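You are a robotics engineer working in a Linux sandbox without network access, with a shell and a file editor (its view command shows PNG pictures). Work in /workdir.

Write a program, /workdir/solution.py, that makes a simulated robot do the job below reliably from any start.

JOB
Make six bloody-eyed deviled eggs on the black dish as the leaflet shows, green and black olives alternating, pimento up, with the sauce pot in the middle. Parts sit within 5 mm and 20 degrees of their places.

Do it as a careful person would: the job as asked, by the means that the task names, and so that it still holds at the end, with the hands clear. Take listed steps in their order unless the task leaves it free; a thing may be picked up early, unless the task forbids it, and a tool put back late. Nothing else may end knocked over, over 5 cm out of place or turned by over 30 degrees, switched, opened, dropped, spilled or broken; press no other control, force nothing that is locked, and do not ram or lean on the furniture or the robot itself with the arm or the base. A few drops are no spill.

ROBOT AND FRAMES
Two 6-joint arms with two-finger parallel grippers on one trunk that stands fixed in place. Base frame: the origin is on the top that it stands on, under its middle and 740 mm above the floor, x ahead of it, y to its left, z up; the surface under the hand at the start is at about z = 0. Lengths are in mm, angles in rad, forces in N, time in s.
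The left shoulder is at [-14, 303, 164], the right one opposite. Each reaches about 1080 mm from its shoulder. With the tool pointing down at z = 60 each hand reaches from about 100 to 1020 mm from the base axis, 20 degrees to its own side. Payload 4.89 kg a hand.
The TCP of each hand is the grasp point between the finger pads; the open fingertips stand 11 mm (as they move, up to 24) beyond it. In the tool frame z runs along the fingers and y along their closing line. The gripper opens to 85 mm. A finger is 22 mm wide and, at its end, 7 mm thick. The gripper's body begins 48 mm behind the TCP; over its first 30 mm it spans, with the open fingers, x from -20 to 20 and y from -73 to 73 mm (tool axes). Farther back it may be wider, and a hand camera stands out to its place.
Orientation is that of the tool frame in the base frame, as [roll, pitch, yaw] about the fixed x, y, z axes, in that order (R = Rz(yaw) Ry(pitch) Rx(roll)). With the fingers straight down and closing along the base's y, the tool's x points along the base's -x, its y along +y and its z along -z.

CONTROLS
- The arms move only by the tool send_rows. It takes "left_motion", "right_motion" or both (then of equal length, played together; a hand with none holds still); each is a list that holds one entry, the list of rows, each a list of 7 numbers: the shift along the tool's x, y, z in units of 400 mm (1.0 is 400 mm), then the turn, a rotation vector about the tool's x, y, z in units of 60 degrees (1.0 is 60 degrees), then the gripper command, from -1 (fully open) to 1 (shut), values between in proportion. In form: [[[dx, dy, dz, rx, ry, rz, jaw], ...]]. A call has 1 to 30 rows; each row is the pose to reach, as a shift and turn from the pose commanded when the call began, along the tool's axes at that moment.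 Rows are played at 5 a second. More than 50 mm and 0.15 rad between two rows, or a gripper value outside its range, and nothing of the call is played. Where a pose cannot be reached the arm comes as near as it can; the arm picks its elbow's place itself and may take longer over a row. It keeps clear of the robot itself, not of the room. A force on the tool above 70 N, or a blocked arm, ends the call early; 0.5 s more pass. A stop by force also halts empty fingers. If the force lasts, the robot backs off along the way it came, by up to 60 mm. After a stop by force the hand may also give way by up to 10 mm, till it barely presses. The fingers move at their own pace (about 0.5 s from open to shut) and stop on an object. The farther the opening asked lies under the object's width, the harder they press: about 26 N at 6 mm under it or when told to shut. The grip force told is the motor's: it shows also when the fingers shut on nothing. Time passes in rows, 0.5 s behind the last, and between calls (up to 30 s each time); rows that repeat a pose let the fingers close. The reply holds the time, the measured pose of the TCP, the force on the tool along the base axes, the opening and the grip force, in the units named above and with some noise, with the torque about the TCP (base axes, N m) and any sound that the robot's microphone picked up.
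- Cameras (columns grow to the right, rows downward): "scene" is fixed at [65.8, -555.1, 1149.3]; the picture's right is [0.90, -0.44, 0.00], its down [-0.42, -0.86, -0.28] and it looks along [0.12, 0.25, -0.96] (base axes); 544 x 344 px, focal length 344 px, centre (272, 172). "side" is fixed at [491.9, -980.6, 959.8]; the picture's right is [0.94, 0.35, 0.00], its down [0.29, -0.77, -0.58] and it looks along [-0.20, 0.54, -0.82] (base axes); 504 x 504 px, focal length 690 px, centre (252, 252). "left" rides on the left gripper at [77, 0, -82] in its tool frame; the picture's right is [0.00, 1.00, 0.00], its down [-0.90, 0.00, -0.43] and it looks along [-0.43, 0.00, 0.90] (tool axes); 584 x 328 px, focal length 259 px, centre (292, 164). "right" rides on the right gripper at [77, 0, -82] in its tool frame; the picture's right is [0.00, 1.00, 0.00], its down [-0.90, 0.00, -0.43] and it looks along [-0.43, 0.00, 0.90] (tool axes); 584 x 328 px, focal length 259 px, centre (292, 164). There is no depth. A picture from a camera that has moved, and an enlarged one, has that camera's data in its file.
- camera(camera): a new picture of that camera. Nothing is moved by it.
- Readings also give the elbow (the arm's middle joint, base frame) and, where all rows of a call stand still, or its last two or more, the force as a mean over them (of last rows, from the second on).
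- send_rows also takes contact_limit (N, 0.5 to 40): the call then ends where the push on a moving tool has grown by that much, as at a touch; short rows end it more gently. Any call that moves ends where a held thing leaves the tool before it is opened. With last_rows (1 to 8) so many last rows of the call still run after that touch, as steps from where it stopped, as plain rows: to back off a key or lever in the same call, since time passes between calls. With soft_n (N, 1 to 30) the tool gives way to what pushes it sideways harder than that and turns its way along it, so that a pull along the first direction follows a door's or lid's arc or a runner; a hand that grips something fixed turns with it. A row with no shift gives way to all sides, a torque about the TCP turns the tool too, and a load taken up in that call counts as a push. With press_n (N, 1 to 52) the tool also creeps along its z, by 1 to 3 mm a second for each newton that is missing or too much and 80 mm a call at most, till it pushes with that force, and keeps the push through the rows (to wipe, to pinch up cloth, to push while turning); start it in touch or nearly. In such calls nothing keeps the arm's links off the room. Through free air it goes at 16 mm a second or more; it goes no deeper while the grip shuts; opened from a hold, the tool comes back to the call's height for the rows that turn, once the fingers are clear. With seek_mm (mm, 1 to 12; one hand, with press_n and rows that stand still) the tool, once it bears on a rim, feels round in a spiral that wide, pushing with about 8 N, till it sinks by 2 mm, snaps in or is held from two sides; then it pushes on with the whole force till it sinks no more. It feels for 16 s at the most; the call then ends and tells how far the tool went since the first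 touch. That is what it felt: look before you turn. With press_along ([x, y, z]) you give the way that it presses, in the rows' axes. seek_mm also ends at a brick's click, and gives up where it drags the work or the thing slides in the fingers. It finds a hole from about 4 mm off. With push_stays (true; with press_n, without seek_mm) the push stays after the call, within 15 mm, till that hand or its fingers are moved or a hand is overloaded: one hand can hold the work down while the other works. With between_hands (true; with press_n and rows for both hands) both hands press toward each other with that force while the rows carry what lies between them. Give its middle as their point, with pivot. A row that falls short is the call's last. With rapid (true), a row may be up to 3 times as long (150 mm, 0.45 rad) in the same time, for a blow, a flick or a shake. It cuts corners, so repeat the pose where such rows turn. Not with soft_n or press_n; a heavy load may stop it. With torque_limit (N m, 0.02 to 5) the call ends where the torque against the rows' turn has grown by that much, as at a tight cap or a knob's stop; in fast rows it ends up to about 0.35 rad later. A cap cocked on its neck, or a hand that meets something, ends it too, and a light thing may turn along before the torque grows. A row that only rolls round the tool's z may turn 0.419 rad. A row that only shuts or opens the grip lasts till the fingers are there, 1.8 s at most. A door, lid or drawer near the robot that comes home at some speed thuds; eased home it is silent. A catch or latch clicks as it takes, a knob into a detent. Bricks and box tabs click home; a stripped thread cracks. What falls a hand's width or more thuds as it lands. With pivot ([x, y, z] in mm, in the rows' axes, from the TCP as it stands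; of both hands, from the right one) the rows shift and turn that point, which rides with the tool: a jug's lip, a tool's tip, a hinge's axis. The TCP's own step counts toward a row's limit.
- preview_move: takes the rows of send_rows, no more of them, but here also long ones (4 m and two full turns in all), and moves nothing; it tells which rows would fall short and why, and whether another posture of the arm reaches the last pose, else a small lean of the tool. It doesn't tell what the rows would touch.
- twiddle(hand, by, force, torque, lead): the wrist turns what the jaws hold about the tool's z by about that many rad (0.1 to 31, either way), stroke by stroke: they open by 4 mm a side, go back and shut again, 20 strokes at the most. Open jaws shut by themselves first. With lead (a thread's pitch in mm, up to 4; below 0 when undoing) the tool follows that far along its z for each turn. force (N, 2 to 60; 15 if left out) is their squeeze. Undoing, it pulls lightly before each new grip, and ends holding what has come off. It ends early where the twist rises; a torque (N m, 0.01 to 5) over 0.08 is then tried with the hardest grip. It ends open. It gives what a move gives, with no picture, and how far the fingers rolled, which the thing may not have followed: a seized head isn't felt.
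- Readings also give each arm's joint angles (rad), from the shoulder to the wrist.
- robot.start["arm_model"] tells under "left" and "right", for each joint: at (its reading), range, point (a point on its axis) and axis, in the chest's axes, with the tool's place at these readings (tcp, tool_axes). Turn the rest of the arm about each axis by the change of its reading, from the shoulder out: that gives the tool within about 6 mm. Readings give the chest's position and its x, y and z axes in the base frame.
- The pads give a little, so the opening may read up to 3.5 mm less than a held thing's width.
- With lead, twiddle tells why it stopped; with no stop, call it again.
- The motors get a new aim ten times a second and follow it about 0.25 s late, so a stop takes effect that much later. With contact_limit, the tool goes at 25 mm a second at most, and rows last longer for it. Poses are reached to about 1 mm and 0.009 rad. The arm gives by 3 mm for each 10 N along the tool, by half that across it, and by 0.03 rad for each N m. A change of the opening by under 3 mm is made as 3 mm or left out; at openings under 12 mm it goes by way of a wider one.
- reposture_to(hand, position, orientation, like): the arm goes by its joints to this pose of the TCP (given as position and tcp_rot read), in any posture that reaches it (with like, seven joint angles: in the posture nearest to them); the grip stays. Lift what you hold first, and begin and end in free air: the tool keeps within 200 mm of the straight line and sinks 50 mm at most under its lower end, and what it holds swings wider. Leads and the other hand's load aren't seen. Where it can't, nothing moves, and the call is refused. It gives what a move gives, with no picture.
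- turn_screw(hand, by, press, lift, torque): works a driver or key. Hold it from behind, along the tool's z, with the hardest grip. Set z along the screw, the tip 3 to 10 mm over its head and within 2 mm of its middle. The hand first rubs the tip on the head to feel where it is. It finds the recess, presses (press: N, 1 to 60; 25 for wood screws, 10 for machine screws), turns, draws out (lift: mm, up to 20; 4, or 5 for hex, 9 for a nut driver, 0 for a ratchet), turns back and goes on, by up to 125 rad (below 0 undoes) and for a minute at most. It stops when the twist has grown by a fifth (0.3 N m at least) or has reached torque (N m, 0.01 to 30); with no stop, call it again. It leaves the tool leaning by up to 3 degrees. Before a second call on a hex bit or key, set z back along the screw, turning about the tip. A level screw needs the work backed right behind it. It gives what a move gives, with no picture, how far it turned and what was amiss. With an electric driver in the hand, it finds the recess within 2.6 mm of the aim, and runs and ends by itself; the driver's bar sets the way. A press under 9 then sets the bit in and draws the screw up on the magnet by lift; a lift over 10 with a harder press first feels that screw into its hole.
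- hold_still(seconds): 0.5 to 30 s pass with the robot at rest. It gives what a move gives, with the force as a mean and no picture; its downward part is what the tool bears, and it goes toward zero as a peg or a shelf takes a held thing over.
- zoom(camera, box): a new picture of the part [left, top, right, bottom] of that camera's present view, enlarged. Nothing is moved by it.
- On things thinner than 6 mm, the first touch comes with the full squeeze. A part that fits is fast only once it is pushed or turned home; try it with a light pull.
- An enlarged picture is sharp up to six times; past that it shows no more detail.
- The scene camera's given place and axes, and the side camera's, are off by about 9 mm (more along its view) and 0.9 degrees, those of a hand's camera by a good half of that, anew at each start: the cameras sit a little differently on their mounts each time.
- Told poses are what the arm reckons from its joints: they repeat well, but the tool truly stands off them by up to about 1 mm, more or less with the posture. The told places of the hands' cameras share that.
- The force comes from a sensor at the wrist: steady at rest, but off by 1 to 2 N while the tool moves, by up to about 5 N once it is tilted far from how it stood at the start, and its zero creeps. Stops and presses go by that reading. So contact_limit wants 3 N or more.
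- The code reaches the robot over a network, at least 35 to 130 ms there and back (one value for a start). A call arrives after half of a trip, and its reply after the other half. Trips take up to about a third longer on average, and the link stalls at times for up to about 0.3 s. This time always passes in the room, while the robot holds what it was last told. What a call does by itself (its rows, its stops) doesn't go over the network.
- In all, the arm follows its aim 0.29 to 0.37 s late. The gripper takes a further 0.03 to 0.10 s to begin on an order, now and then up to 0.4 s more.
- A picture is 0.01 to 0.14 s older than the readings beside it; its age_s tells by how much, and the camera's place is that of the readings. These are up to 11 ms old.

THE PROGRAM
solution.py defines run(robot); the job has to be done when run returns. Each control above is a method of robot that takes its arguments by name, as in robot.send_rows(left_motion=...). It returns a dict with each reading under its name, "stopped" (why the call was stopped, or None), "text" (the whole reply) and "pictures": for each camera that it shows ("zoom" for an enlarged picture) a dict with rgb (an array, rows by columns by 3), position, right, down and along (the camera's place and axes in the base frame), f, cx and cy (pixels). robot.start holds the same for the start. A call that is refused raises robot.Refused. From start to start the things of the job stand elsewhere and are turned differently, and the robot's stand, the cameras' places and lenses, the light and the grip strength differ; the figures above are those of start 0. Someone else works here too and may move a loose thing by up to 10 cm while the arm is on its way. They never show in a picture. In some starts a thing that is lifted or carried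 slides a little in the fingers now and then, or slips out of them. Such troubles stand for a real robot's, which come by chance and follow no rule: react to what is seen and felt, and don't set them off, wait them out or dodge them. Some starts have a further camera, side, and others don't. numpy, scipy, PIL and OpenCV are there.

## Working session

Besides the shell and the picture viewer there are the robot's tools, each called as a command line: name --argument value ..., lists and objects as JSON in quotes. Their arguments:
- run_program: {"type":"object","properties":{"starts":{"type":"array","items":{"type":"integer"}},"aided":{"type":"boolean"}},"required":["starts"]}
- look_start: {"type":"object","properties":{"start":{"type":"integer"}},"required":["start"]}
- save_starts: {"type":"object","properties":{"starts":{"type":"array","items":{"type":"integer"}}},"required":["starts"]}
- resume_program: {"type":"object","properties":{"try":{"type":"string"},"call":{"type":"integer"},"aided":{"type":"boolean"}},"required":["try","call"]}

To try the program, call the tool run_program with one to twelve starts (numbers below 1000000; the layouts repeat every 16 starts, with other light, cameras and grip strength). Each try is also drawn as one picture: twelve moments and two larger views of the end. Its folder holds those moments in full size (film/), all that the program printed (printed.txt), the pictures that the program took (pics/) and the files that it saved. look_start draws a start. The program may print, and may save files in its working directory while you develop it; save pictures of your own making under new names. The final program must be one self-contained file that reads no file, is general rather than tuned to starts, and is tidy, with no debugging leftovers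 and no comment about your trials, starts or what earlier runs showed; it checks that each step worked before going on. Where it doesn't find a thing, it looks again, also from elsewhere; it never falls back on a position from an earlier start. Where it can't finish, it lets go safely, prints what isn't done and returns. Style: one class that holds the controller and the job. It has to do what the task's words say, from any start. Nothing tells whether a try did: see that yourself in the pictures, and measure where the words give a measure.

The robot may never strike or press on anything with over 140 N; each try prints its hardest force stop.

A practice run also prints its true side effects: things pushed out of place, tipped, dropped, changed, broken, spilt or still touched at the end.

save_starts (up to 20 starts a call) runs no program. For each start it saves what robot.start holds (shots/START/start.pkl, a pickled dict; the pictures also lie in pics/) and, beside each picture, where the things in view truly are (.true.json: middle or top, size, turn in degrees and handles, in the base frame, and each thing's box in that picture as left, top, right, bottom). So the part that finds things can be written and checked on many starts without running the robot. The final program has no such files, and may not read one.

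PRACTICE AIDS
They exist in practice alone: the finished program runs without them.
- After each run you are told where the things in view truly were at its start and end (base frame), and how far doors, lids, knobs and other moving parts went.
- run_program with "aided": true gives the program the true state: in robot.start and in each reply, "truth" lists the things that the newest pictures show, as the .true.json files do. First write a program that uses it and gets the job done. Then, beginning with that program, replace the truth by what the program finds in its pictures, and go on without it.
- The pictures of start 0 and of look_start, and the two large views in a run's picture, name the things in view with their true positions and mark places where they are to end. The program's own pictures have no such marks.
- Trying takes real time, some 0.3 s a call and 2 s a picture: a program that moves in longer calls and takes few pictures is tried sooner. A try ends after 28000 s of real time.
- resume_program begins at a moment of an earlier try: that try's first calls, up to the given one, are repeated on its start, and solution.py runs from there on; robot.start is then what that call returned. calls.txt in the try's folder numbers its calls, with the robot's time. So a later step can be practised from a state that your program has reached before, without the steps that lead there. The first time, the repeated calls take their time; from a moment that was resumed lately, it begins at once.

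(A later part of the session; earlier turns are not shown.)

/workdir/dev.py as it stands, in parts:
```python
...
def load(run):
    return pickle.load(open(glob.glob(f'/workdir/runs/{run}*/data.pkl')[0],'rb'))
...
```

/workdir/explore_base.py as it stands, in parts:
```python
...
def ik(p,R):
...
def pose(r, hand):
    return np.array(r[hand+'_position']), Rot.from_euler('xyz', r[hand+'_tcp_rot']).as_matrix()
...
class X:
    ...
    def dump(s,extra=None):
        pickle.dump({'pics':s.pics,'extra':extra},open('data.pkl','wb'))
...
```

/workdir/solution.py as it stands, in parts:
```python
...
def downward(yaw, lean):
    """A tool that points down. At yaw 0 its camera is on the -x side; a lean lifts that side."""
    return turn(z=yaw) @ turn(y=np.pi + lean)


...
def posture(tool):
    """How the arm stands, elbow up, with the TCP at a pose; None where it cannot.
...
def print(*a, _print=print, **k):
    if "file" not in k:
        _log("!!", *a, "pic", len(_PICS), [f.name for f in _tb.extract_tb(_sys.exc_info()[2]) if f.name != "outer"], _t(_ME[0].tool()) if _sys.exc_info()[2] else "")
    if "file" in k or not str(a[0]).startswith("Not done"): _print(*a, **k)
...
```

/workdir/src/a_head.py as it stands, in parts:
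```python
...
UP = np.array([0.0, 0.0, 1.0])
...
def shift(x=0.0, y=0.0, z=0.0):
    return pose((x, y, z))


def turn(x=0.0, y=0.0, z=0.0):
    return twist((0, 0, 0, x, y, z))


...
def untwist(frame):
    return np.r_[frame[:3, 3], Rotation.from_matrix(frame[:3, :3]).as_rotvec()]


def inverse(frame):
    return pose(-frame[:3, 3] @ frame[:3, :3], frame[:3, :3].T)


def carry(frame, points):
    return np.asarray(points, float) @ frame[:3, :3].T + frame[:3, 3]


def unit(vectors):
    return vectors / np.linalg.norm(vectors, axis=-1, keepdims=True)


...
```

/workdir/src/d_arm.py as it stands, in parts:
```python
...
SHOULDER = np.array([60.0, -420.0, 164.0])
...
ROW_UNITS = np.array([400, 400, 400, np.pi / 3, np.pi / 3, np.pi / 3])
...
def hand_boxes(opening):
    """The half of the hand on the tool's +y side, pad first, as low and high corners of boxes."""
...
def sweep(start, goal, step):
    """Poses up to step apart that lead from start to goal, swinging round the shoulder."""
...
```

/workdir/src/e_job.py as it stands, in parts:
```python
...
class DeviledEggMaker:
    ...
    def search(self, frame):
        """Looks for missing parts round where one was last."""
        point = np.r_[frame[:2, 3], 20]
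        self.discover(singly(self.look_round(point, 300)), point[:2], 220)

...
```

```bash
cd /workdir && cat explore_base.py | head -80; ls; grep -l preview runs/*/solution.py; grep -h -i "short" runs/00[2-6]*/printed.txt | head -8 | cut -c1-400
```

```text
import numpy as np, time, pickle, json
from scipy.spatial.transform import Rotation as Rot
BASE=np.array([60.,-420.,164.]); L1,L2,D4,D5,D6=425.,392.,134.,100.,242.
LOG=open('log.txt','w')
def log(*a): print(*a,file=LOG,flush=True)
def down(yaw, tilt=0):
    return Rot.from_euler('z', yaw).as_matrix() @ np.diag([-1.,1,-1]) @ Rot.from_euler('y', tilt).as_matrix()
def ik(p,R):
    x,z=R[:,0],R[:,2]
    W=np.asarray(p)-D6*z-BASE; r=np.hypot(W[0],W[1])
    if r<D4+1: return None
    q1=np.arctan2(W[1],W[0])-np.arcsin(D4/r)
    u=np.array([np.cos(q1),np.sin(q1),0]); v=np.array([-u[1],u[0],0])
    d=np.cross(z,v); d/=np.linalg.norm(d)
    P=W-D5*d; a,b=P@u,P[2]
    c=(a*a+b*b-L1*L1-L2*L2)/(2*L1*L2)
    if abs(c)>1: return None
    q4=np.arccos(c); q2=np.arctan2(a,b)-np.arctan2(L2*np.sin(q4),L1+L2*c)
    q5=q2+q4+np.pi/2-np.arctan2(d@u,d[2])
    q6=np.arccos(z@v); q7=np.arctan2(x@np.cross(z,-d),-x@d)
    return np.array([q1,q2,q4,q5,q6,q7])
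def fk(q):
    q1,q2,q4,q5,q6,q7=q
    u=np.array([np.cos(q1),np.sin(q1),0]); v=np.array([-u[1],u[0],0]); Z=np.array([0,0,1.])
    e=lambda a: np.sin(a)*u+np.cos(a)*Z
    d=e(q2+q4-q5+np.pi/2)
    z=np.cos(q6)*v+np.sin(q6)*np.cross(v,d)
    x=-d*np.cos(q7)+np.cross(z,-d)*np.sin(q7)
    return BASE+L1*e(q2)+L2*e(q2+q4)+D4*v+D5*d+D6*z, np.c_[x,np.cross(z,x),z]
def pose(r, hand):
    return np.array(r[hand+'_position']), Rot.from_euler('xyz', r[hand+'_tcp_rot']).as_matrix()
def proj(pic,p):
    d=np.array(p)-pic['position']; z=d@pic['along']
    return pic['cx']+pic['f']*(d@pic['right'])/z, pic['cy']+pic['f']*(d@pic['down'])/z
class X:
    def __init__(s, robot):
        s.robot = robot; s.r = robot.start; s.jaw = {'left':-1,'right':-1}; s.pics={}
    def play(s,hand,poses,**kw):
        while poses:
            part,poses=poses[:20],poses[20:]
            if not poses: part=part+[part[-1]]*kw.pop('settle',1)
            p0,R0=pose(s.r,hand)
            rows=[[float(a) for a in (*(R0.T@(p-p0)/400),*(Rot.from_matrix(R0.T@R).as_rotvec()/(np.pi/3)),s.jaw[hand])] for p,R in part]
            t=time.time()
            s.r=s.robot.send_rows(**{hand+'_motion':[rows]},**{k:v for k,v in kw.items() if k!='settle'})
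        p,R=part[-1]; p1,R1=pose(s.r,hand)
        log('move',hand,np.round(p,1),'err',np.round(p1-p,2),np.round(Rot.from_matrix(R1@R.T).as_rotvec(),4),s.r['stopped'],s.r['time'],round(time.time()-t,2),s.r[hand+'_ft_force'],s.r[hand+'_opening'],s.r[hand+'_grasp_force'])
    def line(s, hand, p, R, jaw=None, step=40, **kw):
        if jaw is not None: s.jaw[hand]=jaw
        p0,R0 = pose(s.r, hand); p=np.array(p,float)
        w = Rot.from_matrix(R0.T@R).as_rotvec()
        n = int(max(1, np.ceil(np.linalg.norm(p-p0)/step), np.ceil(np.linalg.norm(w)/0.135)))
        s.play(hand,[(p0+(p-p0)*k/n,R0@Rot.from_rotvec(w*k/n).as_matrix()) for k in range(1,n+1)],**kw)
    def joint(s,p,R,jaw=None):
        if jaw is not None: s.jaw['right']=jaw
        p0,R0=pose(s.r,'right'); q0=ik(p0,R0); q1=ik(np.array(p,float),R)
        if q1 is None or q1[2]>2.73 or abs(q1[5])>3: log('unreachable',p,q1); return False
        for n in range(1,200):
            P=[fk(q0+(q1-q0)*k/n) for k in range(n+1)]
            if all(np.linalg.norm(a[0]-b[0])<44 and Rot.from_matrix(a[1].T@b[1]).magnitude()<0.135 for a,b in zip(P,P[1:])): break
        s.play('right',P[1:]); return True
    def shot(s,name,target=None,zoom=3,cam='right'):
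        if target is None: pic=s.robot.camera(camera=cam)['pictures'][cam]
        else:
            p,R=pose(s.r,cam)
            mount=dict(position=p+R@[77,0,-82],right=R[:,1],down=R@[-.902,0,-.432],along=R@[-.432,0,.902],f=259,cx=292,cy=164)
            u,v=proj(mount,target); w=584/zoom; h=328/zoom
            u=min(max(u,w/2),584-w/2); v=min(max(v,h/2),328-h/2)
            pic=s.robot.zoom(camera=cam, box=[round(u-w/2),round(v-h/2),round(u+w/2),round(v+h/2)])['pictures']['zoom']
        pic=dict(pic); pic['target']=target; pic['tool']=pose(s.r,cam); s.pics[name]=pic
        return pic
    def dump(s,extra=None):
        pickle.dump({'pics':s.pics,'extra':extra},open('data.pkl','wb'))
def polar(az,r,z): return np.array([BASE[0]+r*np.cos(np.radians(az)),BASE[1]+r*np.sin(np.radians(az)),z])
__pycache__
build.sh
cals.pkl
dev.py
explore_base.py
kin.py
lib.py
log.txt
old_collect.py
pics
runs
sheet.py
shots
solution.py
src
start0
t1.py
t_cal.py
t_col.py
t_disc.py
t_fing.py
t_geo.py
t_model.py
t_pot.py
t_sift.py
t_spot.py
t_stereo.py
t_tilt.py
t_wall.py
view
runs/003_start11/solution.py
runs/005_start11/solution.py
{'stopped': None, 'text': "right hand would fall short: row 2, 3 (row 2: the arm would meet the robot's body; short by 291.0 mm and 0.0 rad; no clear posture reaches the last pose from here)", 'right hand would fall short': "row 2, 3 (row 2: the arm would meet the robot's body; short by 291.0 mm and 0.0 rad; no clear posture reaches the last pose from here)", 'pictures': {}}
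20 0 -150 250 0.3 (row 13: the arm would meet the robot's body; short by 6.0 mm and 0.0 rad; no clear posture reaches the last pose from here)
20 0 -120 250 0.3 (row 13: the arm would meet the robot's body; short by 6.0 mm and 0.0 rad; no clear posture reaches the last pose from here)
20 0 -90 250 0.2 (row 13: the arm would meet the robot's body; short by 6.0 mm and 0.0 rad; no clear posture reaches the last pose from here)
20 0 -60 250 0.3 (row 13: the arm would meet the robot's body; short by 6.0 mm and 0.0 rad; no clear posture reaches the last pose from here)
20 0 -30 250 0.2 (row 13: the arm would meet the robot's body; short by 6.0 mm and 0.0 rad; no clear posture reaches the last pose from here)
20 0 0 250 0.2 (row 13: the arm would meet the robot's body; short by 6.0 mm and 0.0 rad; no clear posture reaches the last pose from here)
20 0 30 250 0.3 (row 13: the arm would meet the robot's body; short by 6.0 mm and 0.0 rad; no clear posture reaches the last pose from here)
```

```bash
cd /workdir && grep -n -B12 -A12 preview runs/005_start11/solution.py | head -70; cat > t1.py <<'E'
from lib import *
from explore_base import ik
for p,y,l in (((167,-295.5,178.8),104,11),((91.6,-556.6,81),-35,40),((90,-553.3,83.3),-47,34)):
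    T=pose(p)@downward(np.radians(y),np.radians(l)); a=posture(T); print(a and (a.spare,a.roll), ik(T[:3,3],T[:3,:3]))
E
python3 t1.py; grep -B3 "did not arrive" runs/013_start4/log.txt | grep grip
```

```text
39-      for tilt in (0,10,20,30,40,-10,-20,-30):
40-        for yaw in range(-180,180,30):
41-            if tilt<0: 
42-                if abs(yaw)<90: continue
43-            elif tilt>0 and abs(yaw)>90: continue
44-            R=down(np.radians(yaw),np.radians(tilt))
45-            w=Rot.from_matrix(R0.T@R).as_rotvec()
46-            if yaw==-180: continue
47-            rs=list(range(370,89,-10))
48-            rows=[[*(R0.T@(np.array([60+r,-420,z])-p0)/400),*(w/(np.pi/3)),-0.2] for r in rs]
49-            rows=[[float(a) for a in r] for r in rows]
50-            t=time.time()
51:            r=robot.preview_move(right_motion=[rows])
52-            m=re.search(r'\(row (\d+)',r['text'])
53-            rr=rs[int(m.group(1))-1] if m else None
54-            print(z,tilt,yaw,rr,round(time.time()-t,1),r['text'][r['text'].find('('):][:200])
55-            out.append((z,tilt,yaw,rr,r['text']))
56-    json.dump(out,open('probe.json','w'))
57-    print('.'*3000)
(np.float64(0.0556071127157276), np.float64(-1.518262092280815)) [ 0.3  -0.97  2.51  1.53  1.76 -1.52]
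(np.float64(0.12611386826960258), np.float64(-0.7200810566242404)) [-1.46 -0.36  2.61  1.75  2.08 -0.72]
(np.float64(0.08498901950004178), np.float64(-0.7081785966680034)) [-1.62 -0.47  2.62  1.72  1.98 -0.71]
[388.6]   grip (94.5 -549.1 38.6 | yaw -30 tilt 40) w 29.0 cost 1.40 40.0 0
[402.3]   grip (94.4 -549.0 38.5 | yaw -30 tilt 40) w 29.0 cost 1.40 40.0 0
[417.8]   grip (94.3 -548.9 38.3 | yaw -30 tilt 40) w 29.0 cost 1.40 40.0 0
[432.5]   grip (94.3 -549.0 38.5 | yaw -30 tilt 40) w 29.0 cost 1.40 40.0 0
[477.3]   grip (94.4 -548.9 38.6 | yaw -30 tilt 40) w 29.0 cost 1.40 40.0 0
[492.0]   grip (91.7 -549.0 39.3 | yaw -45 tilt 33) w 29.0 cost 1.15 33.0 0
```

```bash
cd /workdir && cat src/a_head.py src/b_vision.py src/c_things.py src/d_arm.py > solution.py && cat >> solution.py <<'E'

import re, pickle, time
def run(robot):
    r = robot.start
    def tool(h="right"): return pose(r[h+"_position"], Rotation.from_euler("xyz", r[h+"_tcp_rot"]).as_matrix())
    def rows(path, jaw, h="right"): return [(untwist(inverse(tool(h)) @ p) / ROW_UNITS).tolist() + [jaw] for p in path]
    L = tool("left"); r = robot.send_rows(left_motion=[rows([pose(p, L[:3,:3]) for p in np.linspace(L[:3,3], (400,520,420), 20)], -1, "left")])
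    path = sweep(tool(), pose((420,-560,330)) @ downward(-0.7, 0), 40)
    r = robot.send_rows(right_motion=[rows(path, -1)])
    rng = np.random.default_rng(int(r["time"]*1e4 + r["right_position"][0]*100)); out = []; t0 = time.time()
    a = -0.35
    while len(out) < 450:
        z = rng.uniform(25, 110) if rng.random() < 0.6 else rng.uniform(110, 330)
        yaw = rng.uniform(-2.9, 2.2) if rng.random() < 0.5 else rng.uniform(-1, 1.4); lean = rng.uniform(-0.8, 0.8); side = rng.uniform(-0.55, 0.55) * (rng.random() < 0.3)
        R = downward(a + yaw, lean) @ turn(x=side)
        P = lambda q: shift(60 + q*np.cos(a), -420 + q*np.sin(a), z) @ R
        ok = [q for q in range(90, 520, 5) if posture(P(q))]
        if not ok or len(ok) * 5 != ok[-1] - ok[0] + 5: continue
        rs = ok[0] + np.r_[np.arange(130, 50, -20), np.arange(50, -45, -4)]
        op = rng.choice([85, 85, 40, 55])
        lead = sweep(tool(), P(rs[0]), 1e4)[::2][-3:-1] if False else []
        try: res = robot.preview_move(right_motion=[rows([P(q) for q in rs], 1 - 2*op/85)])
        except robot.Refused as e: continue
        out.append((R, a, z, rs, op, res["text"]))
    pickle.dump(out, open("probe.pkl", "wb")); print(time.time() - t0)
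E
```

```text
(no output)
```

run_program --starts '[0,1,2]' --aided true

```text
start 0: the program ran to its end; ended at 52 s after 452 calls; force stops 0; side effects: none; picture: runs/014_start0/film.png
truly, at the start (base frame, mm): deviled egg dish middle [373.0, -308.0, 8.0], turned -91.0 degrees; yolk ball middle [215.0, -488.0, 15.0], turned -86.0 degrees; green olive middle [321.0, -487.0, 11.0], turned -86.0 degrees; dyed egg half middle [100.0, -88.0, 10.0], turned 77.0 degrees; yolk ball middle [219.0, -550.0, 15.0], turned -86.0 degrees; black olive middle [325.0, -543.0, 11.0], turned -86.0 degrees; dyed egg half middle [232.0, -134.0, 19.0], turned 114.0 degrees; yolk ball middle [223.0, -612.0, 15.0], turned -86.0 degrees; green olive middle [375.0, -596.0, 11.0], turned -86.0 degrees; dyed egg half middle [319.0, -127.0, 19.0], turned 124.0 degrees; yolk ball middle [273.0, -484.0, 15.0], turned -86.0 degrees; black olive middle [329.0, -599.0, 11.0], turned -86.0 degrees; dyed egg half middle [528.0, -71.0, 10.0], turned -88.0 degrees; yolk ball middle [277.0, -546.0, 15.0], turned -86.0 degrees; green olive middle [371.0, -540.0, 11.0], turned -86.0 degrees; dyed egg half middle [406.0, -99.0, 19.0], turned 134.0 degrees
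truly, at the end (base frame, mm): deviled egg dish middle [373.0, -308.0, 8.0], turned -91.0 degrees; yolk ball middle [215.0, -488.0, 15.0], turned -86.0 degrees; green olive middle [321.0, -487.0, 11.0], turned -86.0 degrees; dyed egg half middle [100.0, -88.0, 10.0], turned 77.0 degrees; yolk ball middle [219.0, -550.0, 15.0], turned -86.0 degrees; black olive middle [325.0, -543.0, 11.0], turned -86.0 degrees; dyed egg half middle [232.0, -134.0, 19.0], turned 114.0 degrees; yolk ball middle [223.0, -612.0, 15.0], turned -86.0 degrees; green olive middle [375.0, -596.0, 11.0], turned -86.0 degrees; dyed egg half middle [319.0, -127.0, 19.0], turned 124.0 degrees; yolk ball middle [273.0, -484.0, 15.0], turned -86.0 degrees; black olive middle [329.0, -599.0, 11.0], turned -86.0 degrees; dyed egg half middle [528.0, -71.0, 10.0], turned -88.0 degrees; yolk ball middle [277.0, -546.0, 15.0], turned -86.0 degrees; green olive middle [371.0, -540.0, 11.0], turned -86.0 degrees; dyed egg half middle [406.0, -99.0, 19.0], turned 134.0 degrees
102.81065583229065

start 1: the program ran to its end; ended at 36 s after 452 calls; force stops 0; side effects: none; picture: runs/014_start1/film.png
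truly, at the start (base frame, mm): deviled egg dish middle [362.0, -116.0, 8.0], turned -95.0 degrees; dyed egg half middle [322.0, 109.0, 19.0], turned 46.0 degrees; yolk ball middle [192.0, -294.0, 15.0], turned -87.0 degrees; green olive middle [298.0, -294.0, 11.0], turned -87.0 degrees; dyed egg half middle [177.0, -202.0, 10.0], turned -31.0 degrees; yolk ball middle [195.0, -356.0, 15.0], turned -87.0 degrees; black olive middle [301.0, -350.0, 11.0], turned -87.0 degrees; dyed egg half middle [606.0, 140.0, 10.0], turned -36.0 degrees; yolk ball middle [199.0, -417.0, 15.0], turned -87.0 degrees; green olive middle [350.0, -403.0, 11.0], turned -87.0 degrees; dyed egg half middle [157.0, -43.0, 10.0], turned -10.0 degrees; yolk ball middle [250.0, -290.0, 15.0], turned -87.0 degrees; black olive middle [304.0, -406.0, 11.0], turned -87.0 degrees; dyed egg half middle [451.0, 105.0, 19.0], turned 78.0 degrees; yolk ball middle [253.0, -352.0, 15.0], turned -87.0 degrees; green olive middle [347.0, -347.0, 11.0], turned -87.0 degrees
truly, at the end (base frame, mm): deviled egg dish middle [362.0, -116.0, 8.0], turned -95.0 degrees; dyed egg half middle [322.0, 109.0, 19.0], turned 46.0 degrees; yolk ball middle [192.0, -294.0, 15.0], turned -87.0 degrees; green olive middle [298.0, -294.0, 11.0], turned -87.0 degrees; dyed egg half middle [177.0, -202.0, 10.0], turned -31.0 degrees; yolk ball middle [195.0, -356.0, 15.0], turned -87.0 degrees; black olive middle [301.0, -350.0, 11.0], turned -87.0 degrees; dyed egg half middle [606.0, 140.0, 10.0], turned -36.0 degrees; yolk ball middle [199.0, -417.0, 15.0], turned -87.0 degrees; green olive middle [350.0, -403.0, 11.0], turned -87.0 degrees; dyed egg half middle [157.0, -43.0, 10.0], turned -10.0 degrees;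 yolk ball middle [250.0, -290.0, 15.0], turned -87.0 degrees; black olive middle [304.0, -406.0, 11.0], turned -87.0 degrees; dyed egg half middle [451.0, 105.0, 19.0], turned 78.0 degrees; yolk ball middle [253.0, -352.0, 15.0], turned -87.0 degrees; green olive middle [347.0, -347.0, 11.0], turned -87.0 degrees
95.32093954086304

start 2: the program ran to its end; ended at 36 s after 452 calls; force stops 0; side effects: none; picture: runs/014_start2/film.png
truly, at the start (base frame, mm): deviled egg dish middle [286.0, -174.0, 8.0], turned -91.0 degrees; dyed egg half middle [229.0, 55.0, 19.0], turned 54.0 degrees; yolk ball middle [203.0, -343.0, 15.0], turned -88.0 degrees; green olive middle [309.0, -345.0, 11.0], turned -88.0 degrees; dyed egg half middle [394.0, 11.0, 19.0], turned 92.0 degrees; yolk ball middle [205.0, -405.0, 15.0], turned -88.0 degrees; black olive middle [311.0, -401.0, 11.0], turned -88.0 degrees; dyed egg half middle [325.0, 95.0, 19.0], turned 23.0 degrees; yolk ball middle [207.0, -467.0, 15.0], turned -88.0 degrees; green olive middle [359.0, -455.0, 11.0], turned -88.0 degrees; dyed egg half middle [56.0, -116.0, 10.0], turned -102.0 degrees; yolk ball middle [261.0, -341.0, 15.0], turned -88.0 degrees; black olive middle [313.0, -457.0, 11.0], turned -88.0 degrees; dyed egg half middle [111.0, -19.0, 10.0], turned 0.0 degrees; yolk ball middle [263.0, -403.0, 15.0], turned -88.0 degrees; green olive middle [357.0, -399.0, 11.0], turned -88.0 degrees
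truly, at the end (base frame, mm): deviled egg dish middle [286.0, -174.0, 8.0], turned -91.0 degrees; dyed egg half middle [229.0, 55.0, 19.0], turned 54.0 degrees; yolk ball middle [203.0, -343.0, 15.0], turned -88.0 degrees; green olive middle [309.0, -345.0, 11.0], turned -88.0 degrees; dyed egg half middle [394.0, 11.0, 19.0], turned 92.0 degrees; yolk ball middle [205.0, -405.0, 15.0], turned -88.0 degrees; black olive middle [311.0, -401.0, 11.0], turned -88.0 degrees; dyed egg half middle [325.0, 95.0, 19.0], turned 23.0 degrees; yolk ball middle [207.0, -467.0, 15.0], turned -88.0 degrees; green olive middle [359.0, -455.0, 11.0], turned -88.0 degrees; dyed egg half middle [56.0, -116.0, 10.0], turned -102.0 degrees; yolk ball middle [261.0, -341.0, 15.0], turned -88.0 degrees; black olive middle [313.0, -457.0, 11.0], turned -88.0 degrees; dyed egg half middle [111.0, -19.0, 10.0], turned 0.0 degrees; yolk ball middle [263.0, -403.0, 15.0], turned -88.0 degrees; green olive middle [357.0, -399.0, 11.0], turned -88.0 degrees
96.6046359539032
```

```bash
cd /workdir && cat > t_self.py <<'E'
from lib import *
import re, collections
from explore_base import ik
O=sum((pickle.load(open(f,'rb')) for f in sorted(glob.glob('runs/014_*/probe.pkl'))),[])
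why=collections.Counter(); S=[]
for R,a,z,rs,op,text in O:
    m=re.search(r'\(row (\d+): ([^;]*);',text)
    why[m.group(2) if m else 'none']+=1
    k=int(m.group(1))-1 if m else None
    S.append((R,a,z,rs,op,k,m.group(2) if m else None))
if __name__=='__main__':
    print(why); print(O[0][-1]); print(collections.Counter(s[5] for s in S).most_common())
E
python3 t_self.py
```

```text
Counter({"the arm would meet the robot's body": 1186, 'none': 151, 'joint 6 at its end (1 is at the shoulder)': 13})
right hand would fall short: row 19, 20, 21, 22, 23, 24, 25, 26, 27, 28 (row 19: the arm would meet the robot's body; short by 6.0 mm and 0.0 rad; another posture of the arm reaches the last pose)
[(23, 229), (22, 193), (None, 151), (24, 90), (21, 79), (20, 56), (26, 47), (27, 44), (14, 43), (17, 41), (15, 40), (18, 39), (16, 38), (25, 38), (19, 36), (13, 29), (10, 29), (12, 22), (9, 20), (11, 18), (8, 18), (4, 17), (6, 12), (7, 11), (5, 9), (3, 1)]
```

```bash
cd /workdir && cat > t_self2.py <<'E'
from t_self import *
def seg(a,b,n=25): return np.linspace(a,b,n)
def dist(A,b0,b1):
    d=b1-b0; t=np.clip((A-b0)@d/(d@d),0,1); return np.linalg.norm(A-b0-t[:,None]*d,axis=1).min()
def geo(T):
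    q=ik(T[:3,3],T[:3,:3])
    if q is None: return None
    u=np.array([np.cos(q[0]),np.sin(q[0]),0]); v=np.array([-u[1],u[0],0]); z=T[:3,2]
    W=T[:3,3]-242*z; d=unit(np.cross(z,v)); K=W-100*d
    e=np.sin(q[1])*u+np.cos(q[1])*UP
    fixed={'upper':(SHOULDER+138*v,SHOULDER+138*v+400*e),'sh':(SHOULDER+38*v,SHOULDER+158*v),'base':(SHOULDER-100*UP,SHOULDER+20*UP),'fore':(SHOULDER+7*v+425*e,K-127*v)}
    mov={'w1':seg(K-147*v,K-7*v),'w2a':seg(K-10*d,K+110*d),'w2b':seg(W-20*z,W+60*z),'flange':seg(W+60*z,W+100*z),'hand':seg(W+100*z,W+190*z),'tip':seg(W+190*z,W+250*z),'cam':carry(T,[[77,0,-95]]),
      'fing':carry(T,[[0,55,-40],[0,-55,-40]])}
    return q,{(m,f):dist(mov[m],*fixed[f]) for m in mov for f in fixed if not(f=='fore' and m in('w1','w2a'))}
B=[];F=[]
for R,a,z,rs,op,k,why in S:
    P_=lambda q: shift(60+q*np.cos(a),-420+q*np.sin(a),z)@R
    if why and 'body' in why and k>=4:
        g=geo(P_(rs[k]+5))
        if g: B.append((g[0],g[1],P_(rs[k]+5),op))
    if why is None or 'body' in why:
        g=geo(P_(rs[(k if k else len(rs))-1]+(5 if k else 0)+4))
        if g: F.append(g[1])
keys=list(B[0][1]); DB=np.array([[b[1][k] for k in keys] for b in B]); DF=np.array([[f[k] for k in keys] for f in F])
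if __name__=='__main__':
    t=np.percentile(DB,0.5,axis=0); left=np.ones(len(B),bool)
    for _ in range(8):
        near=(DB-t<4)&left[:,None]; j=near.sum(0).argmax()
        print(keys[j],'t %.1f'%t[j],near[:,j].sum(),np.percentile(DB[:,j],[0,1,5,10,20,30,50]))
        left&=~near[:,j]
    print(left.sum(),len(B))
    Q=np.array([b[0] for b in B]); print(np.percentile(Q[:,2],[0,5,25,50,75,95,100]))
E
python3 t_self2.py
```

```text
('w2a', 'base') t 184.5 253 [183.99 184.62 185.76 186.78 188.36 192.21 215.1 ]
('cam', 'upper') t 99.1 49 [ 96.48  99.91 104.1  107.28 131.62 159.   191.59]
('flange', 'sh') t 158.8 39 [156.41 159.37 164.11 169.82 178.58 185.63 201.37]
('w1', 'base') t 135.9 26 [135.63 136.01 136.98 137.73 139.63 144.86 171.06]
('fing', 'upper') t 102.1 26 [100.21 103.53 108.43 110.61 114.81 122.85 150.18]
('w2a', 'sh') t 136.5 23 [135.85 137.49 139.7  141.62 145.17 149.65 185.94]
('fing', 'base') t 105.0 23 [ 87.71 106.29 119.24 131.09 142.14 153.68 181.38]
('tip', 'sh') t 89.8 15 [ 79.48  93.29 107.26 117.35 134.04 146.68 161.94]
731 1185
[2.13 2.29 2.54 2.68 2.77 2.78 2.8 ]
```

```bash
cd /workdir && cat > t_self3.py <<'E'
from t_self2 import *
Q=np.array([b[0] for b in B]); Ts=np.array([b[2] for b in B]); op=np.array([b[3] for b in B])
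# upper arm axis in tool frame
A=[];Dn=[]
for q,T in zip(Q,Ts):
    u=np.array([np.cos(q[0]),np.sin(q[0]),0]); v=np.array([-u[1],u[0],0]); e=np.sin(q[1])*u+np.cos(q[1])*UP
    A.append(carry(inverse(T),SHOULDER+138*v)); Dn.append(e@T[:3,:3])
A=np.array(A);Dn=np.array(Dn)
def d_up(p,lo=0):
    t=np.clip(np.sum((p-A)*Dn,1),lo,425); return np.linalg.norm(p-A-t[:,None]*Dn,axis=1)
if __name__=='__main__':
    m=Q[:,2]<2.72; print(m.sum())
    left=m.copy()
    G=[np.array(p,float) for p in itertools.product(range(-60,101,10),range(-70,71,10),range(-260,31,10))]
    DD=np.array([d_up(p) for p in G]); t=np.percentile(DD,0.3,axis=1)
    for _ in range(10):
        near=(DD-t[:,None]<4)&left; j=near.sum(1).argmax(); print(G[j],'%.1f'%t[j],near[j].sum(), np.unique(op[near[j]],return_counts=True)[1]); left&=~near[j]
    print(left.sum())
    print(np.c_[Q,Ts[:,2,3]][left][:25])
E
python3 t_self3.py
```

```text
693
[ 90.  10. -90.] 86.1 60 [15 15 30]
[  0.  50. -70.] 110.0 52 [11 17 24]
[  0.  40. -10.] 100.3 33 [ 8  6 19]
[  0. -60. -50.] 104.9 31 [ 8  9 14]
[-10.  70. -40.] 90.4 28 [ 7  6 15]
[ 90. -10. -90.] 86.0 27 [ 7  9 11]
[ 10.  70. -60.] 90.6 17 [8 2 7]
[-20.  50.  10.] 79.2 16 [4 3 9]
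[10. 70. 10.] 68.6 12 [3 2 7]
[40. 40. 20.] 58.4 12 [1 6 5]
405
[[ -1.08  -1.02   2.57   2.15   1.22  -0.46 266.4 ]
 [ -1.08  -1.01   2.18   1.14   1.78  -1.4  301.08]
 [ -1.06  -1.1    2.5    1.67   1.53  -0.14 217.74]
 [ -1.19  -0.68   2.69   1.94   1.32  -0.38  89.64]
 [ -0.78  -1.04   2.33   1.2    1.96   1.81 254.81]
 [ -1.11  -0.96   2.56   1.53   1.62  -0.02 148.84]
 [ -0.56  -0.58   2.71   1.9    2.01  -1.1   76.29]
 [ -1.33  -0.93   2.31   1.12   1.64  -0.27 233.82]
 [ -0.6   -0.53   2.39   1.23   2.02   2.61 184.57]
 [ -1.08  -0.98   2.65   2.37   1.17  -0.25 259.14]
 [ -1.37  -0.46   2.33   1.13   1.47  -0.09 184.59]
 [ -1.08  -0.26   2.68   1.78   1.8   -0.29  31.88]
 [ -0.4   -0.82   2.45   1.41   2.13  -1.17 206.9 ]
 [ -1.08  -0.99   2.28   1.17   1.79  -1.03 258.44]
 [ -1.1   -0.98   2.39   1.38   1.64  -1.15 218.78]
 [ -1.03  -1.1    2.25   1.49   1.6   -1.14 324.62]
 [ -1.13  -0.95   2.36   1.77   1.23  -0.73 297.35]
 [ -1.12  -0.95   2.33   1.38   1.56  -0.89 243.95]
 [ -1.45  -1.01   2.37   1.21   1.42  -0.21 219.72]
 [ -0.79  -0.64   2.59   1.63   1.87  -0.72 109.88]
 [ -1.09  -1.     2.59   1.63   1.59   0.55 145.98]
 [ -1.07  -0.23   2.58   1.62   1.78   0.    58.66]
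 [ -0.95  -0.84   2.72   1.89   1.67  -1.77  91.28]
 [ -0.73  -0.84   2.62   1.71   1.89  -1.33 127.85]
 [ -1.03  -0.6    2.67   1.71   1.75  -0.43  68.89]]
```

```bash
cd /workdir && cat > t_self4.py <<'E'
from t_self3 import *
def boxd(off,opening,ext=None,lo=0):
    out=[]
    for q,T,o in zip(Q,Ts,op):
        u=np.array([np.cos(q[0]),np.sin(q[0]),0]); v=np.array([-u[1],u[0],0]); e=np.sin(q[1])*u+np.cos(q[1])*UP
        L=carry(inverse(T),SHOULDER+off*v+np.linspace(lo,400,41)[:,None]*e)[:,None]; L[...,1]=abs(L[...,1])
        b=hand_boxes(opening or o)
        out.append(np.sqrt((np.maximum(np.maximum(b[:,0]-L,L-b[:,1]),0)**2).sum(2)).min(0))
    return np.array(out)
m=Q[:,2]<2.72
for off in (110,125,138,150):
  for opening in (None,85):
    d=boxd(off,opening); print(off,opening,np.percentile(d[m].min(1),[0,5,25,50,75,95,99,100]))
d=boxd(138,85); 
for j in range(6):
    k=m&(d.argmin(1)==j)
    if k.any(): print(j,k.sum(),np.percentile(d[k,j],[0,5,25,50,75,95,100]))
k=m&(d.min(1)>85); print(np.c_[Q,Ts[:,2,3],d.min(1)][k][:30])
print(np.histogram(Q[~m,2],bins=np.arange(2.72,2.82,0.01)))
E
python3 t_self4.py
```

```text
110 None [ 41.46  51.93  72.89  83.78  98.51 146.47 174.01 220.57]
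110 85 [ 41.46  51.93  72.61  83.82  96.87 145.52 174.01 220.57]
125 None [ 44.72  53.85  75.1   83.15  97.04 146.1  173.29 216.33]
125 85 [ 44.72  53.85  75.1   82.68  95.92 145.49 173.29 216.33]
138 None [ 49.43  54.05  76.81  83.57  99.17 146.21 173.18 210.52]
138 85 [ 49.43  54.05  76.44  83.07  98.21 146.21 173.66 210.52]
150 None [ 46.23  55.39  75.49  85.22 103.07 145.2  173.26 205.74]
150 85 [ 46.23  55.39  74.96  84.77 101.41 144.84 174.02 205.74]
0 124 [ 69.25  77.35  82.9   86.96 121.71 160.39 174.94]
2 145 [ 68.99  73.5   79.15  84.78 104.81 128.47 156.47]
3 196 [ 72.11  76.81  80.1   83.44  91.55 126.27 210.52]
4 18 [ 75.71  76.93  79.35  91.12  98.05 113.71 123.92]
5 210 [ 49.43  52.08  55.47  63.67  85.86 158.47 186.43]
[[ -1.08  -1.02   2.57   2.15   1.22  -0.46 266.4  146.73]
 [ -1.08  -1.01   2.18   1.14   1.78  -1.4  301.08 135.65]
 [ -1.06  -1.1    2.5    1.67   1.53  -0.14 217.74  96.26]
 [ -0.78  -1.04   2.33   1.2    1.96   1.81 254.81 115.8 ]
 [ -0.56  -0.58   2.71   1.9    2.01  -1.1   76.29 102.04]
 [ -0.6   -0.53   2.39   1.23   2.02   2.61 184.57  97.79]
 [ -1.08  -0.98   2.65   2.37   1.17  -0.25 259.14 148.77]
 [ -1.37  -0.46   2.33   1.13   1.47  -0.09 184.59  86.54]
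 [ -0.4   -0.82   2.45   1.41   2.13  -1.17 206.9  118.57]
 [ -1.08  -0.99   2.28   1.17   1.79  -1.03 258.44 100.35]
 [ -1.1   -0.98   2.39   1.38   1.64  -1.15 218.78  88.32]
 [ -1.03  -1.1    2.25   1.49   1.6   -1.14 324.62 174.24]
 [ -1.13  -0.95   2.36   1.77   1.23  -0.73 297.35 173.62]
 [ -1.12  -0.95   2.33   1.38   1.56  -0.89 243.95 118.9 ]
 [ -1.45  -1.01   2.37   1.21   1.42  -0.21 219.72  91.94]
 [ -0.73  -0.84   2.62   1.71   1.89  -1.33 127.85  86.18]
 [ -0.44  -0.22   2.58   1.73   2.1   -0.6   72.27 121.83]
 [ -1.08  -1.03   2.15   1.17   1.76  -2.26 319.8  171.63]
 [ -0.49  -0.97   2.48   1.42   2.08   2.4  208.52 103.77]
 [ -1.29  -0.85   2.43   1.28   1.59   0.05 178.35  88.65]
 [ -0.7   -0.48   2.69   1.82   1.95  -0.73  59.91  88.87]
 [ -1.09  -1.     2.41   1.66   1.42   1.01 248.9  139.66]
 [ -0.75  -0.3    2.71   1.97   1.9    2.02  28.72 104.84]
 [ -0.79  -0.71   2.31   1.07   1.96  -0.57 229.85  95.57]
 [ -0.45  -0.4    2.64   1.79   2.09  -1.1   80.09 113.79]
 [ -1.22  -0.95   2.59   1.72   1.3   -1.25 161.63 101.52]
 [ -1.1   -0.98   2.33   1.52   1.48  -0.91 263.91 156.47]
 [ -1.07  -0.96   2.45   1.47   1.62  -1.33 197.73  87.75]
 [ -0.88  -0.81   2.61   1.73   1.74  -1.22 124.28  87.63]
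 [ -1.26  -0.96   2.35   1.39   1.39  -1.55 241.81 114.38]]
(array([ 23,  31,  23,  20,  52, 240,  87,  16,   0]), array([2.72, 2.73, 2.74, 2.75, 2.76, 2.77, 2.78, 2.79, 2.8 , 2.81]))
```

```bash
cd /workdir && cat > t_self5.py <<'E'
from t_self import *
def feats(T,o):
    q=ik(T[:3,3],T[:3,:3])
    if q is None: return None
    u=np.array([np.cos(q[0]),np.sin(q[0]),0]); v=np.array([-u[1],u[0],0]); e=np.sin(q[1])*u+np.cos(q[1])*UP
    b=hand_boxes(o)
    def bd(pts):
        L=carry(inverse(T),pts)[:,None]; L[...,1]=abs(L[...,1])
        d=np.sqrt((np.maximum(np.maximum(b[:,0]-L,L-b[:,1]),0)**2).sum(2)).min(0); return d[:5].min(),d[5]
    up=bd(SHOULDER+138*v+np.linspace(0,400,41)[:,None]*e)
    base=bd(np.linspace(SHOULDER-164*UP,SHOULDER,17))
    sh=bd(np.linspace(SHOULDER,SHOULDER+138*v,14))
    mast=np.linspace((-5,0,95),(-130,0,500),30); mast=np.vstack([mast,np.linspace((-130,0,500),(-255,0,905),30)])
    arm=np.vstack([SHOULDER+138*v+np.linspace(0,425,30)[:,None]*e, SHOULDER+425*e+np.linspace(0,160,8)[:,None]*v])
    dm=np.linalg.norm(arm[:,None]-mast,axis=2).min()
    return np.r_[q,T[2,3],up,base,sh,dm]
B=[]
for R,a,z,rs,op,k,why in S:
    P_=lambda q: shift(60+q*np.cos(a),-420+q*np.sin(a),z)@R
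    if why and 'body' in why and k>=4:
        f=feats(P_(rs[k]+5),85)
        if f is not None: B.append(f)
B=np.array(B)
if __name__=='__main__':
    for j,n in zip(range(7,14),'up upcam base basecam sh shcam mast'.split()): print(n,np.percentile(B[:,j],[0,1,3,5,10,20,30]))
    r=(B[:,2]<2.74)&(B[:,7]>88)&(B[:,8]>62); print(r.sum())
    k=r&(B[:,1]<-0.85); print('mast',np.sort(B[k,13]))
    k=r&(B[:,13]>150); print(k.sum()); print(B[k][np.argsort(B[k,9])][::3])
E
python3 t_self5.py
```

```text
up [68.99 73.29 75.94 77.07 78.99 82.54 86.55]
upcam [ 49.43  52.26  54.1   55.97  65.88  91.45 120.41]
base [ 68.6   75.01  84.5   90.66  96.77 107.52 122.54]
basecam [ 54.1   61.43  68.27  75.1   87.13 111.92 133.33]
sh [54.92 63.29 68.85 71.97 75.05 79.48 82.91]
shcam [28.28 36.3  45.16 50.52 56.54 73.3  99.47]
mast [ 13.49  38.12  62.06  77.15  97.53 121.7  158.93]
302
mast [ 13.49  22.39  23.53  25.66  29.51  30.48  33.39  34.21  37.15  38.3   40.47  41.16  42.22  44.58  45.32  47.54  49.29  49.33  50.28  50.43  55.74  56.18  56.29  56.34  58.17  61.28  61.55  61.98
  62.14  62.45  62.95  63.26  66.09  66.14  66.47  68.04  71.    71.26  72.96  73.32  74.39  74.8   75.5   76.19  76.4   77.46  77.79  79.17  79.45  79.7   80.11  80.32  81.12  81.13  83.22  83.87
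  86.49  87.24  87.24  87.51  87.57  88.06  90.06  90.48  90.75  90.81  91.01  91.06  91.11  91.21  91.92  92.08  92.13  93.55  93.92  94.74  94.9   95.73  96.27  96.4   96.67  96.73  96.87  97.34
  98.42  99.    99.03  99.25  99.53  99.8  100.13 100.47 100.48 100.94 101.17 101.24 101.5  101.72 102.03 102.27 102.38 102.56 102.62 103.05 103.18 103.25 103.25 103.26 103.38 103.48 103.59 103.63
 103.67 103.68 103.76 104.   104.02 104.14 104.29 104.32 104.39 104.61 104.71 104.71 104.72 105.1  105.24 105.32 105.42 105.74 105.82 106.3  106.66 107.19 107.93 108.04 108.12 108.57 108.69 109.18
 109.68 111.01 111.66 116.46 123.34 123.93 126.74 132.06 135.31 137.46 138.58 151.91 156.45 167.09 183.88 202.27 206.67 262.43 280.85]
133
[[ -0.23  -0.65   2.7    1.81   2.24  -1.11 116.   109.26 175.95  73.38 118.75  73.45 118.75 205.98]
 [ -0.01  -1.08   2.64   1.52   2.37   1.17 196.02 136.34  69.64  74.47  81.6   74.47  42.58 280.85]
 [ -0.41  -0.79   2.71   1.85   2.11   1.72 113.18  98.21 137.51  77.6  156.6   74.91 132.81 155.53]
 [ -0.65  -0.58   2.57   1.58   1.97  -1.96 115.03 111.07 196.01  80.23 155.92  68.97 154.93 184.18]
 [ -0.39  -0.65   2.66   1.78   2.13  -1.84 115.26 123.92 209.16  81.72 156.85  79.85 156.85 174.  ]
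 [ -0.52  -0.68   2.53   1.46   2.05  -0.81 151.69  93.64 154.05  85.07 120.28  64.8  118.65 152.23]
 [ -0.45  -0.4    2.64   1.79   2.09  -1.1   80.09 113.79 173.27  88.13 123.9   85.91 123.9  236.91]
 [ -0.3   -0.77   2.41   1.29   2.19  -1.01 223.15 125.29 208.48  89.77 170.7   88.64 170.16 187.91]
 [ -0.4   -0.82   2.45   1.41   2.13  -1.17 206.9  118.57 203.03  90.85 162.95  90.06 162.26 159.65]
 [ -0.51  -0.63   2.39   1.28   2.06   2.41 197.42 107.22 168.06  92.4  188.37  82.56 162.53 166.16]
 [ -0.71  -0.46   2.42   1.35   1.94  -1.16 152.65  91.79 176.94  92.59 154.75  76.32 149.68 236.55]
 [ -0.63  -0.59   2.44   1.37   1.98   2.16 167.48  94.6  154.01  92.83 187.96  78.43 151.72 176.61]
 [ -0.6   -0.53   2.39   1.23   2.02   2.61 184.57  97.79 164.77  93.47 188.58  73.34 160.25 198.68]
 [ -0.36  -0.37   2.66   1.85   2.15  -0.86  76.59 120.78 170.08  95.31 108.41  96.31 108.41 246.17]
 [ -0.49  -0.61   2.35   1.2    2.07  -1.1  213.63 118.49 205.78  95.72 179.3   87.92 177.48 171.05]
 [ -0.45  -0.42   2.73   2.03   2.08  -1.03  56.17 114.56 163.99  95.97 104.22  98.04 104.22 231.29]
 [ -0.97  -0.33   2.72   1.81   1.87  -0.43  31.68  89.76  80.79  96.72  56.48  85.3   32.22 322.03]
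 [ -0.46  -0.1    2.66   1.96   2.08  -0.62  28.76 130.61 154.02  98.2   91.74 124.09  91.55 328.7 ]
 [ -0.44  -0.33   2.62   1.77   2.09  -0.71  76.86 115.4  159.84  99.22  99.71  97.89  99.71 263.63]
 [ -0.9   -0.23   2.61   1.64   1.89  -0.33  56.57  94.1   88.62  99.82  80.05  94.1   56.21 360.45]
 [ -0.48  -0.4    2.64   1.79   2.07   2.35  78.52 109.92 180.99  99.91 190.63  92.65 175.86 237.34]
 [ -0.58  -0.24   2.62   1.76   2.02   2.59  57.25 110.76 192.79 100.71 194.75 103.95 189.03 311.75]
 [ -0.54  -0.43   2.74   2.02   2.02   2.18  49.19 106.44 175.97 101.33 189.99  96.21 175.18 232.45]
 [ -0.72  -0.26   2.68   1.96   1.91   1.87  30.47 115.36 169.32 102.11 191.05 102.15 169.05 323.34]
 [ -0.44  -0.22   2.58   1.73   2.1   -0.6   72.27 121.83 160.07 102.22 105.4  107.6  104.78 304.1 ]
 [ -0.67  -0.53   2.71   1.85   1.95  -0.84  62.96  88.72 132.68 103.12  67.82  82.11  67.39 202.54]
 [ -0.7   -0.48   2.69   1.82   1.95  -0.73  59.91  88.87 125.51 103.37  63.67  84.66  60.71 225.96]
 [ -0.81  -0.39   2.71   1.84   1.91  -0.57  41.22  90.25 105.04 103.56  59.82  88.79  45.13 277.71]
 [ -0.51  -0.31   2.72   2.03   2.05  -0.86  40.39 114.66 157.   103.88  90.57 106.55  90.66 272.9 ]
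 [ -0.67  -0.29   2.67   1.84   1.97   2.57  44.8  105.35 188.53 103.97 194.82 102.9  186.6  302.94]
 [ -1.31  -0.6    2.51   1.36   1.59  -0.04 126.75  88.67  66.88 104.27 127.46  87.53  80.59 226.18]
 [ -0.55  -0.43   2.66   1.83   2.02  -0.8   70.09 105.93 150.07 105.12  87.1   94.53  87.1  234.29]
 [ -1.3   -0.58   2.48   1.34   1.58  -0.02 133.77  90.3   74.59 106.5  135.89  85.46  89.93 234.11]
 [ -1.11  -0.49   2.46   1.37   1.7   -0.19 133.55  89.15  87.85 116.63 124.83  89.15 100.43 262.97]
 [ -1.27  -0.77   2.39   1.24   1.6   -0.07 187.37  88.76 100.67 117.97 157.34  88.76 123.76 162.31]
 [ -1.11  -0.56   2.38   1.27   1.68  -0.17 168.33  89.63 106.18 121.91 150.91  89.63 127.52 237.97]
 [ -0.7   -0.57   2.71   1.97   1.89   0.31  68.03 139.15  71.15 126.42 103.37 118.74  59.65 190.16]
 [ -0.63  -0.62   2.73   1.99   1.94   0.03  71.78 129.    65.82 129.27  74.89 125.89  58.2  166.93]
 [ -1.01  -0.46   2.72   1.94   1.7   -0.36  36.04 108.47  63.75 144.9   81.02 108.47  52.02 270.81]
 [ -1.02  -0.39   2.72   2.01   1.67  -0.29  26.59 121.82  65.95 149.83  90.18 121.82  61.45 301.66]
 [ -0.96  -0.69   2.71   2.     1.6    0.11  80.35 137.15  69.15 158.01 132.04 132.29  66.97 177.65]
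 [ -0.98  -0.66   2.72   2.05   1.57   0.08  71.84 139.57  71.57 162.95 134.93 136.14  69.96 192.02]
 [ -1.01  -0.71   2.73   2.02   1.57  -0.41  72.52 116.49  64.79 169.11 103.91 116.49  60.3  173.34]
 [ -1.31  -0.38   2.69   1.93   1.32  -0.28  38.8  133.34  65.34 177.41 135.8  133.34  65.34 312.5 ]
 [ -1.48  -0.91   2.66   1.64   0.96  -1.2  146.81 108.69  63.88 209.09 144.94 108.69  63.88 156.45]]
```

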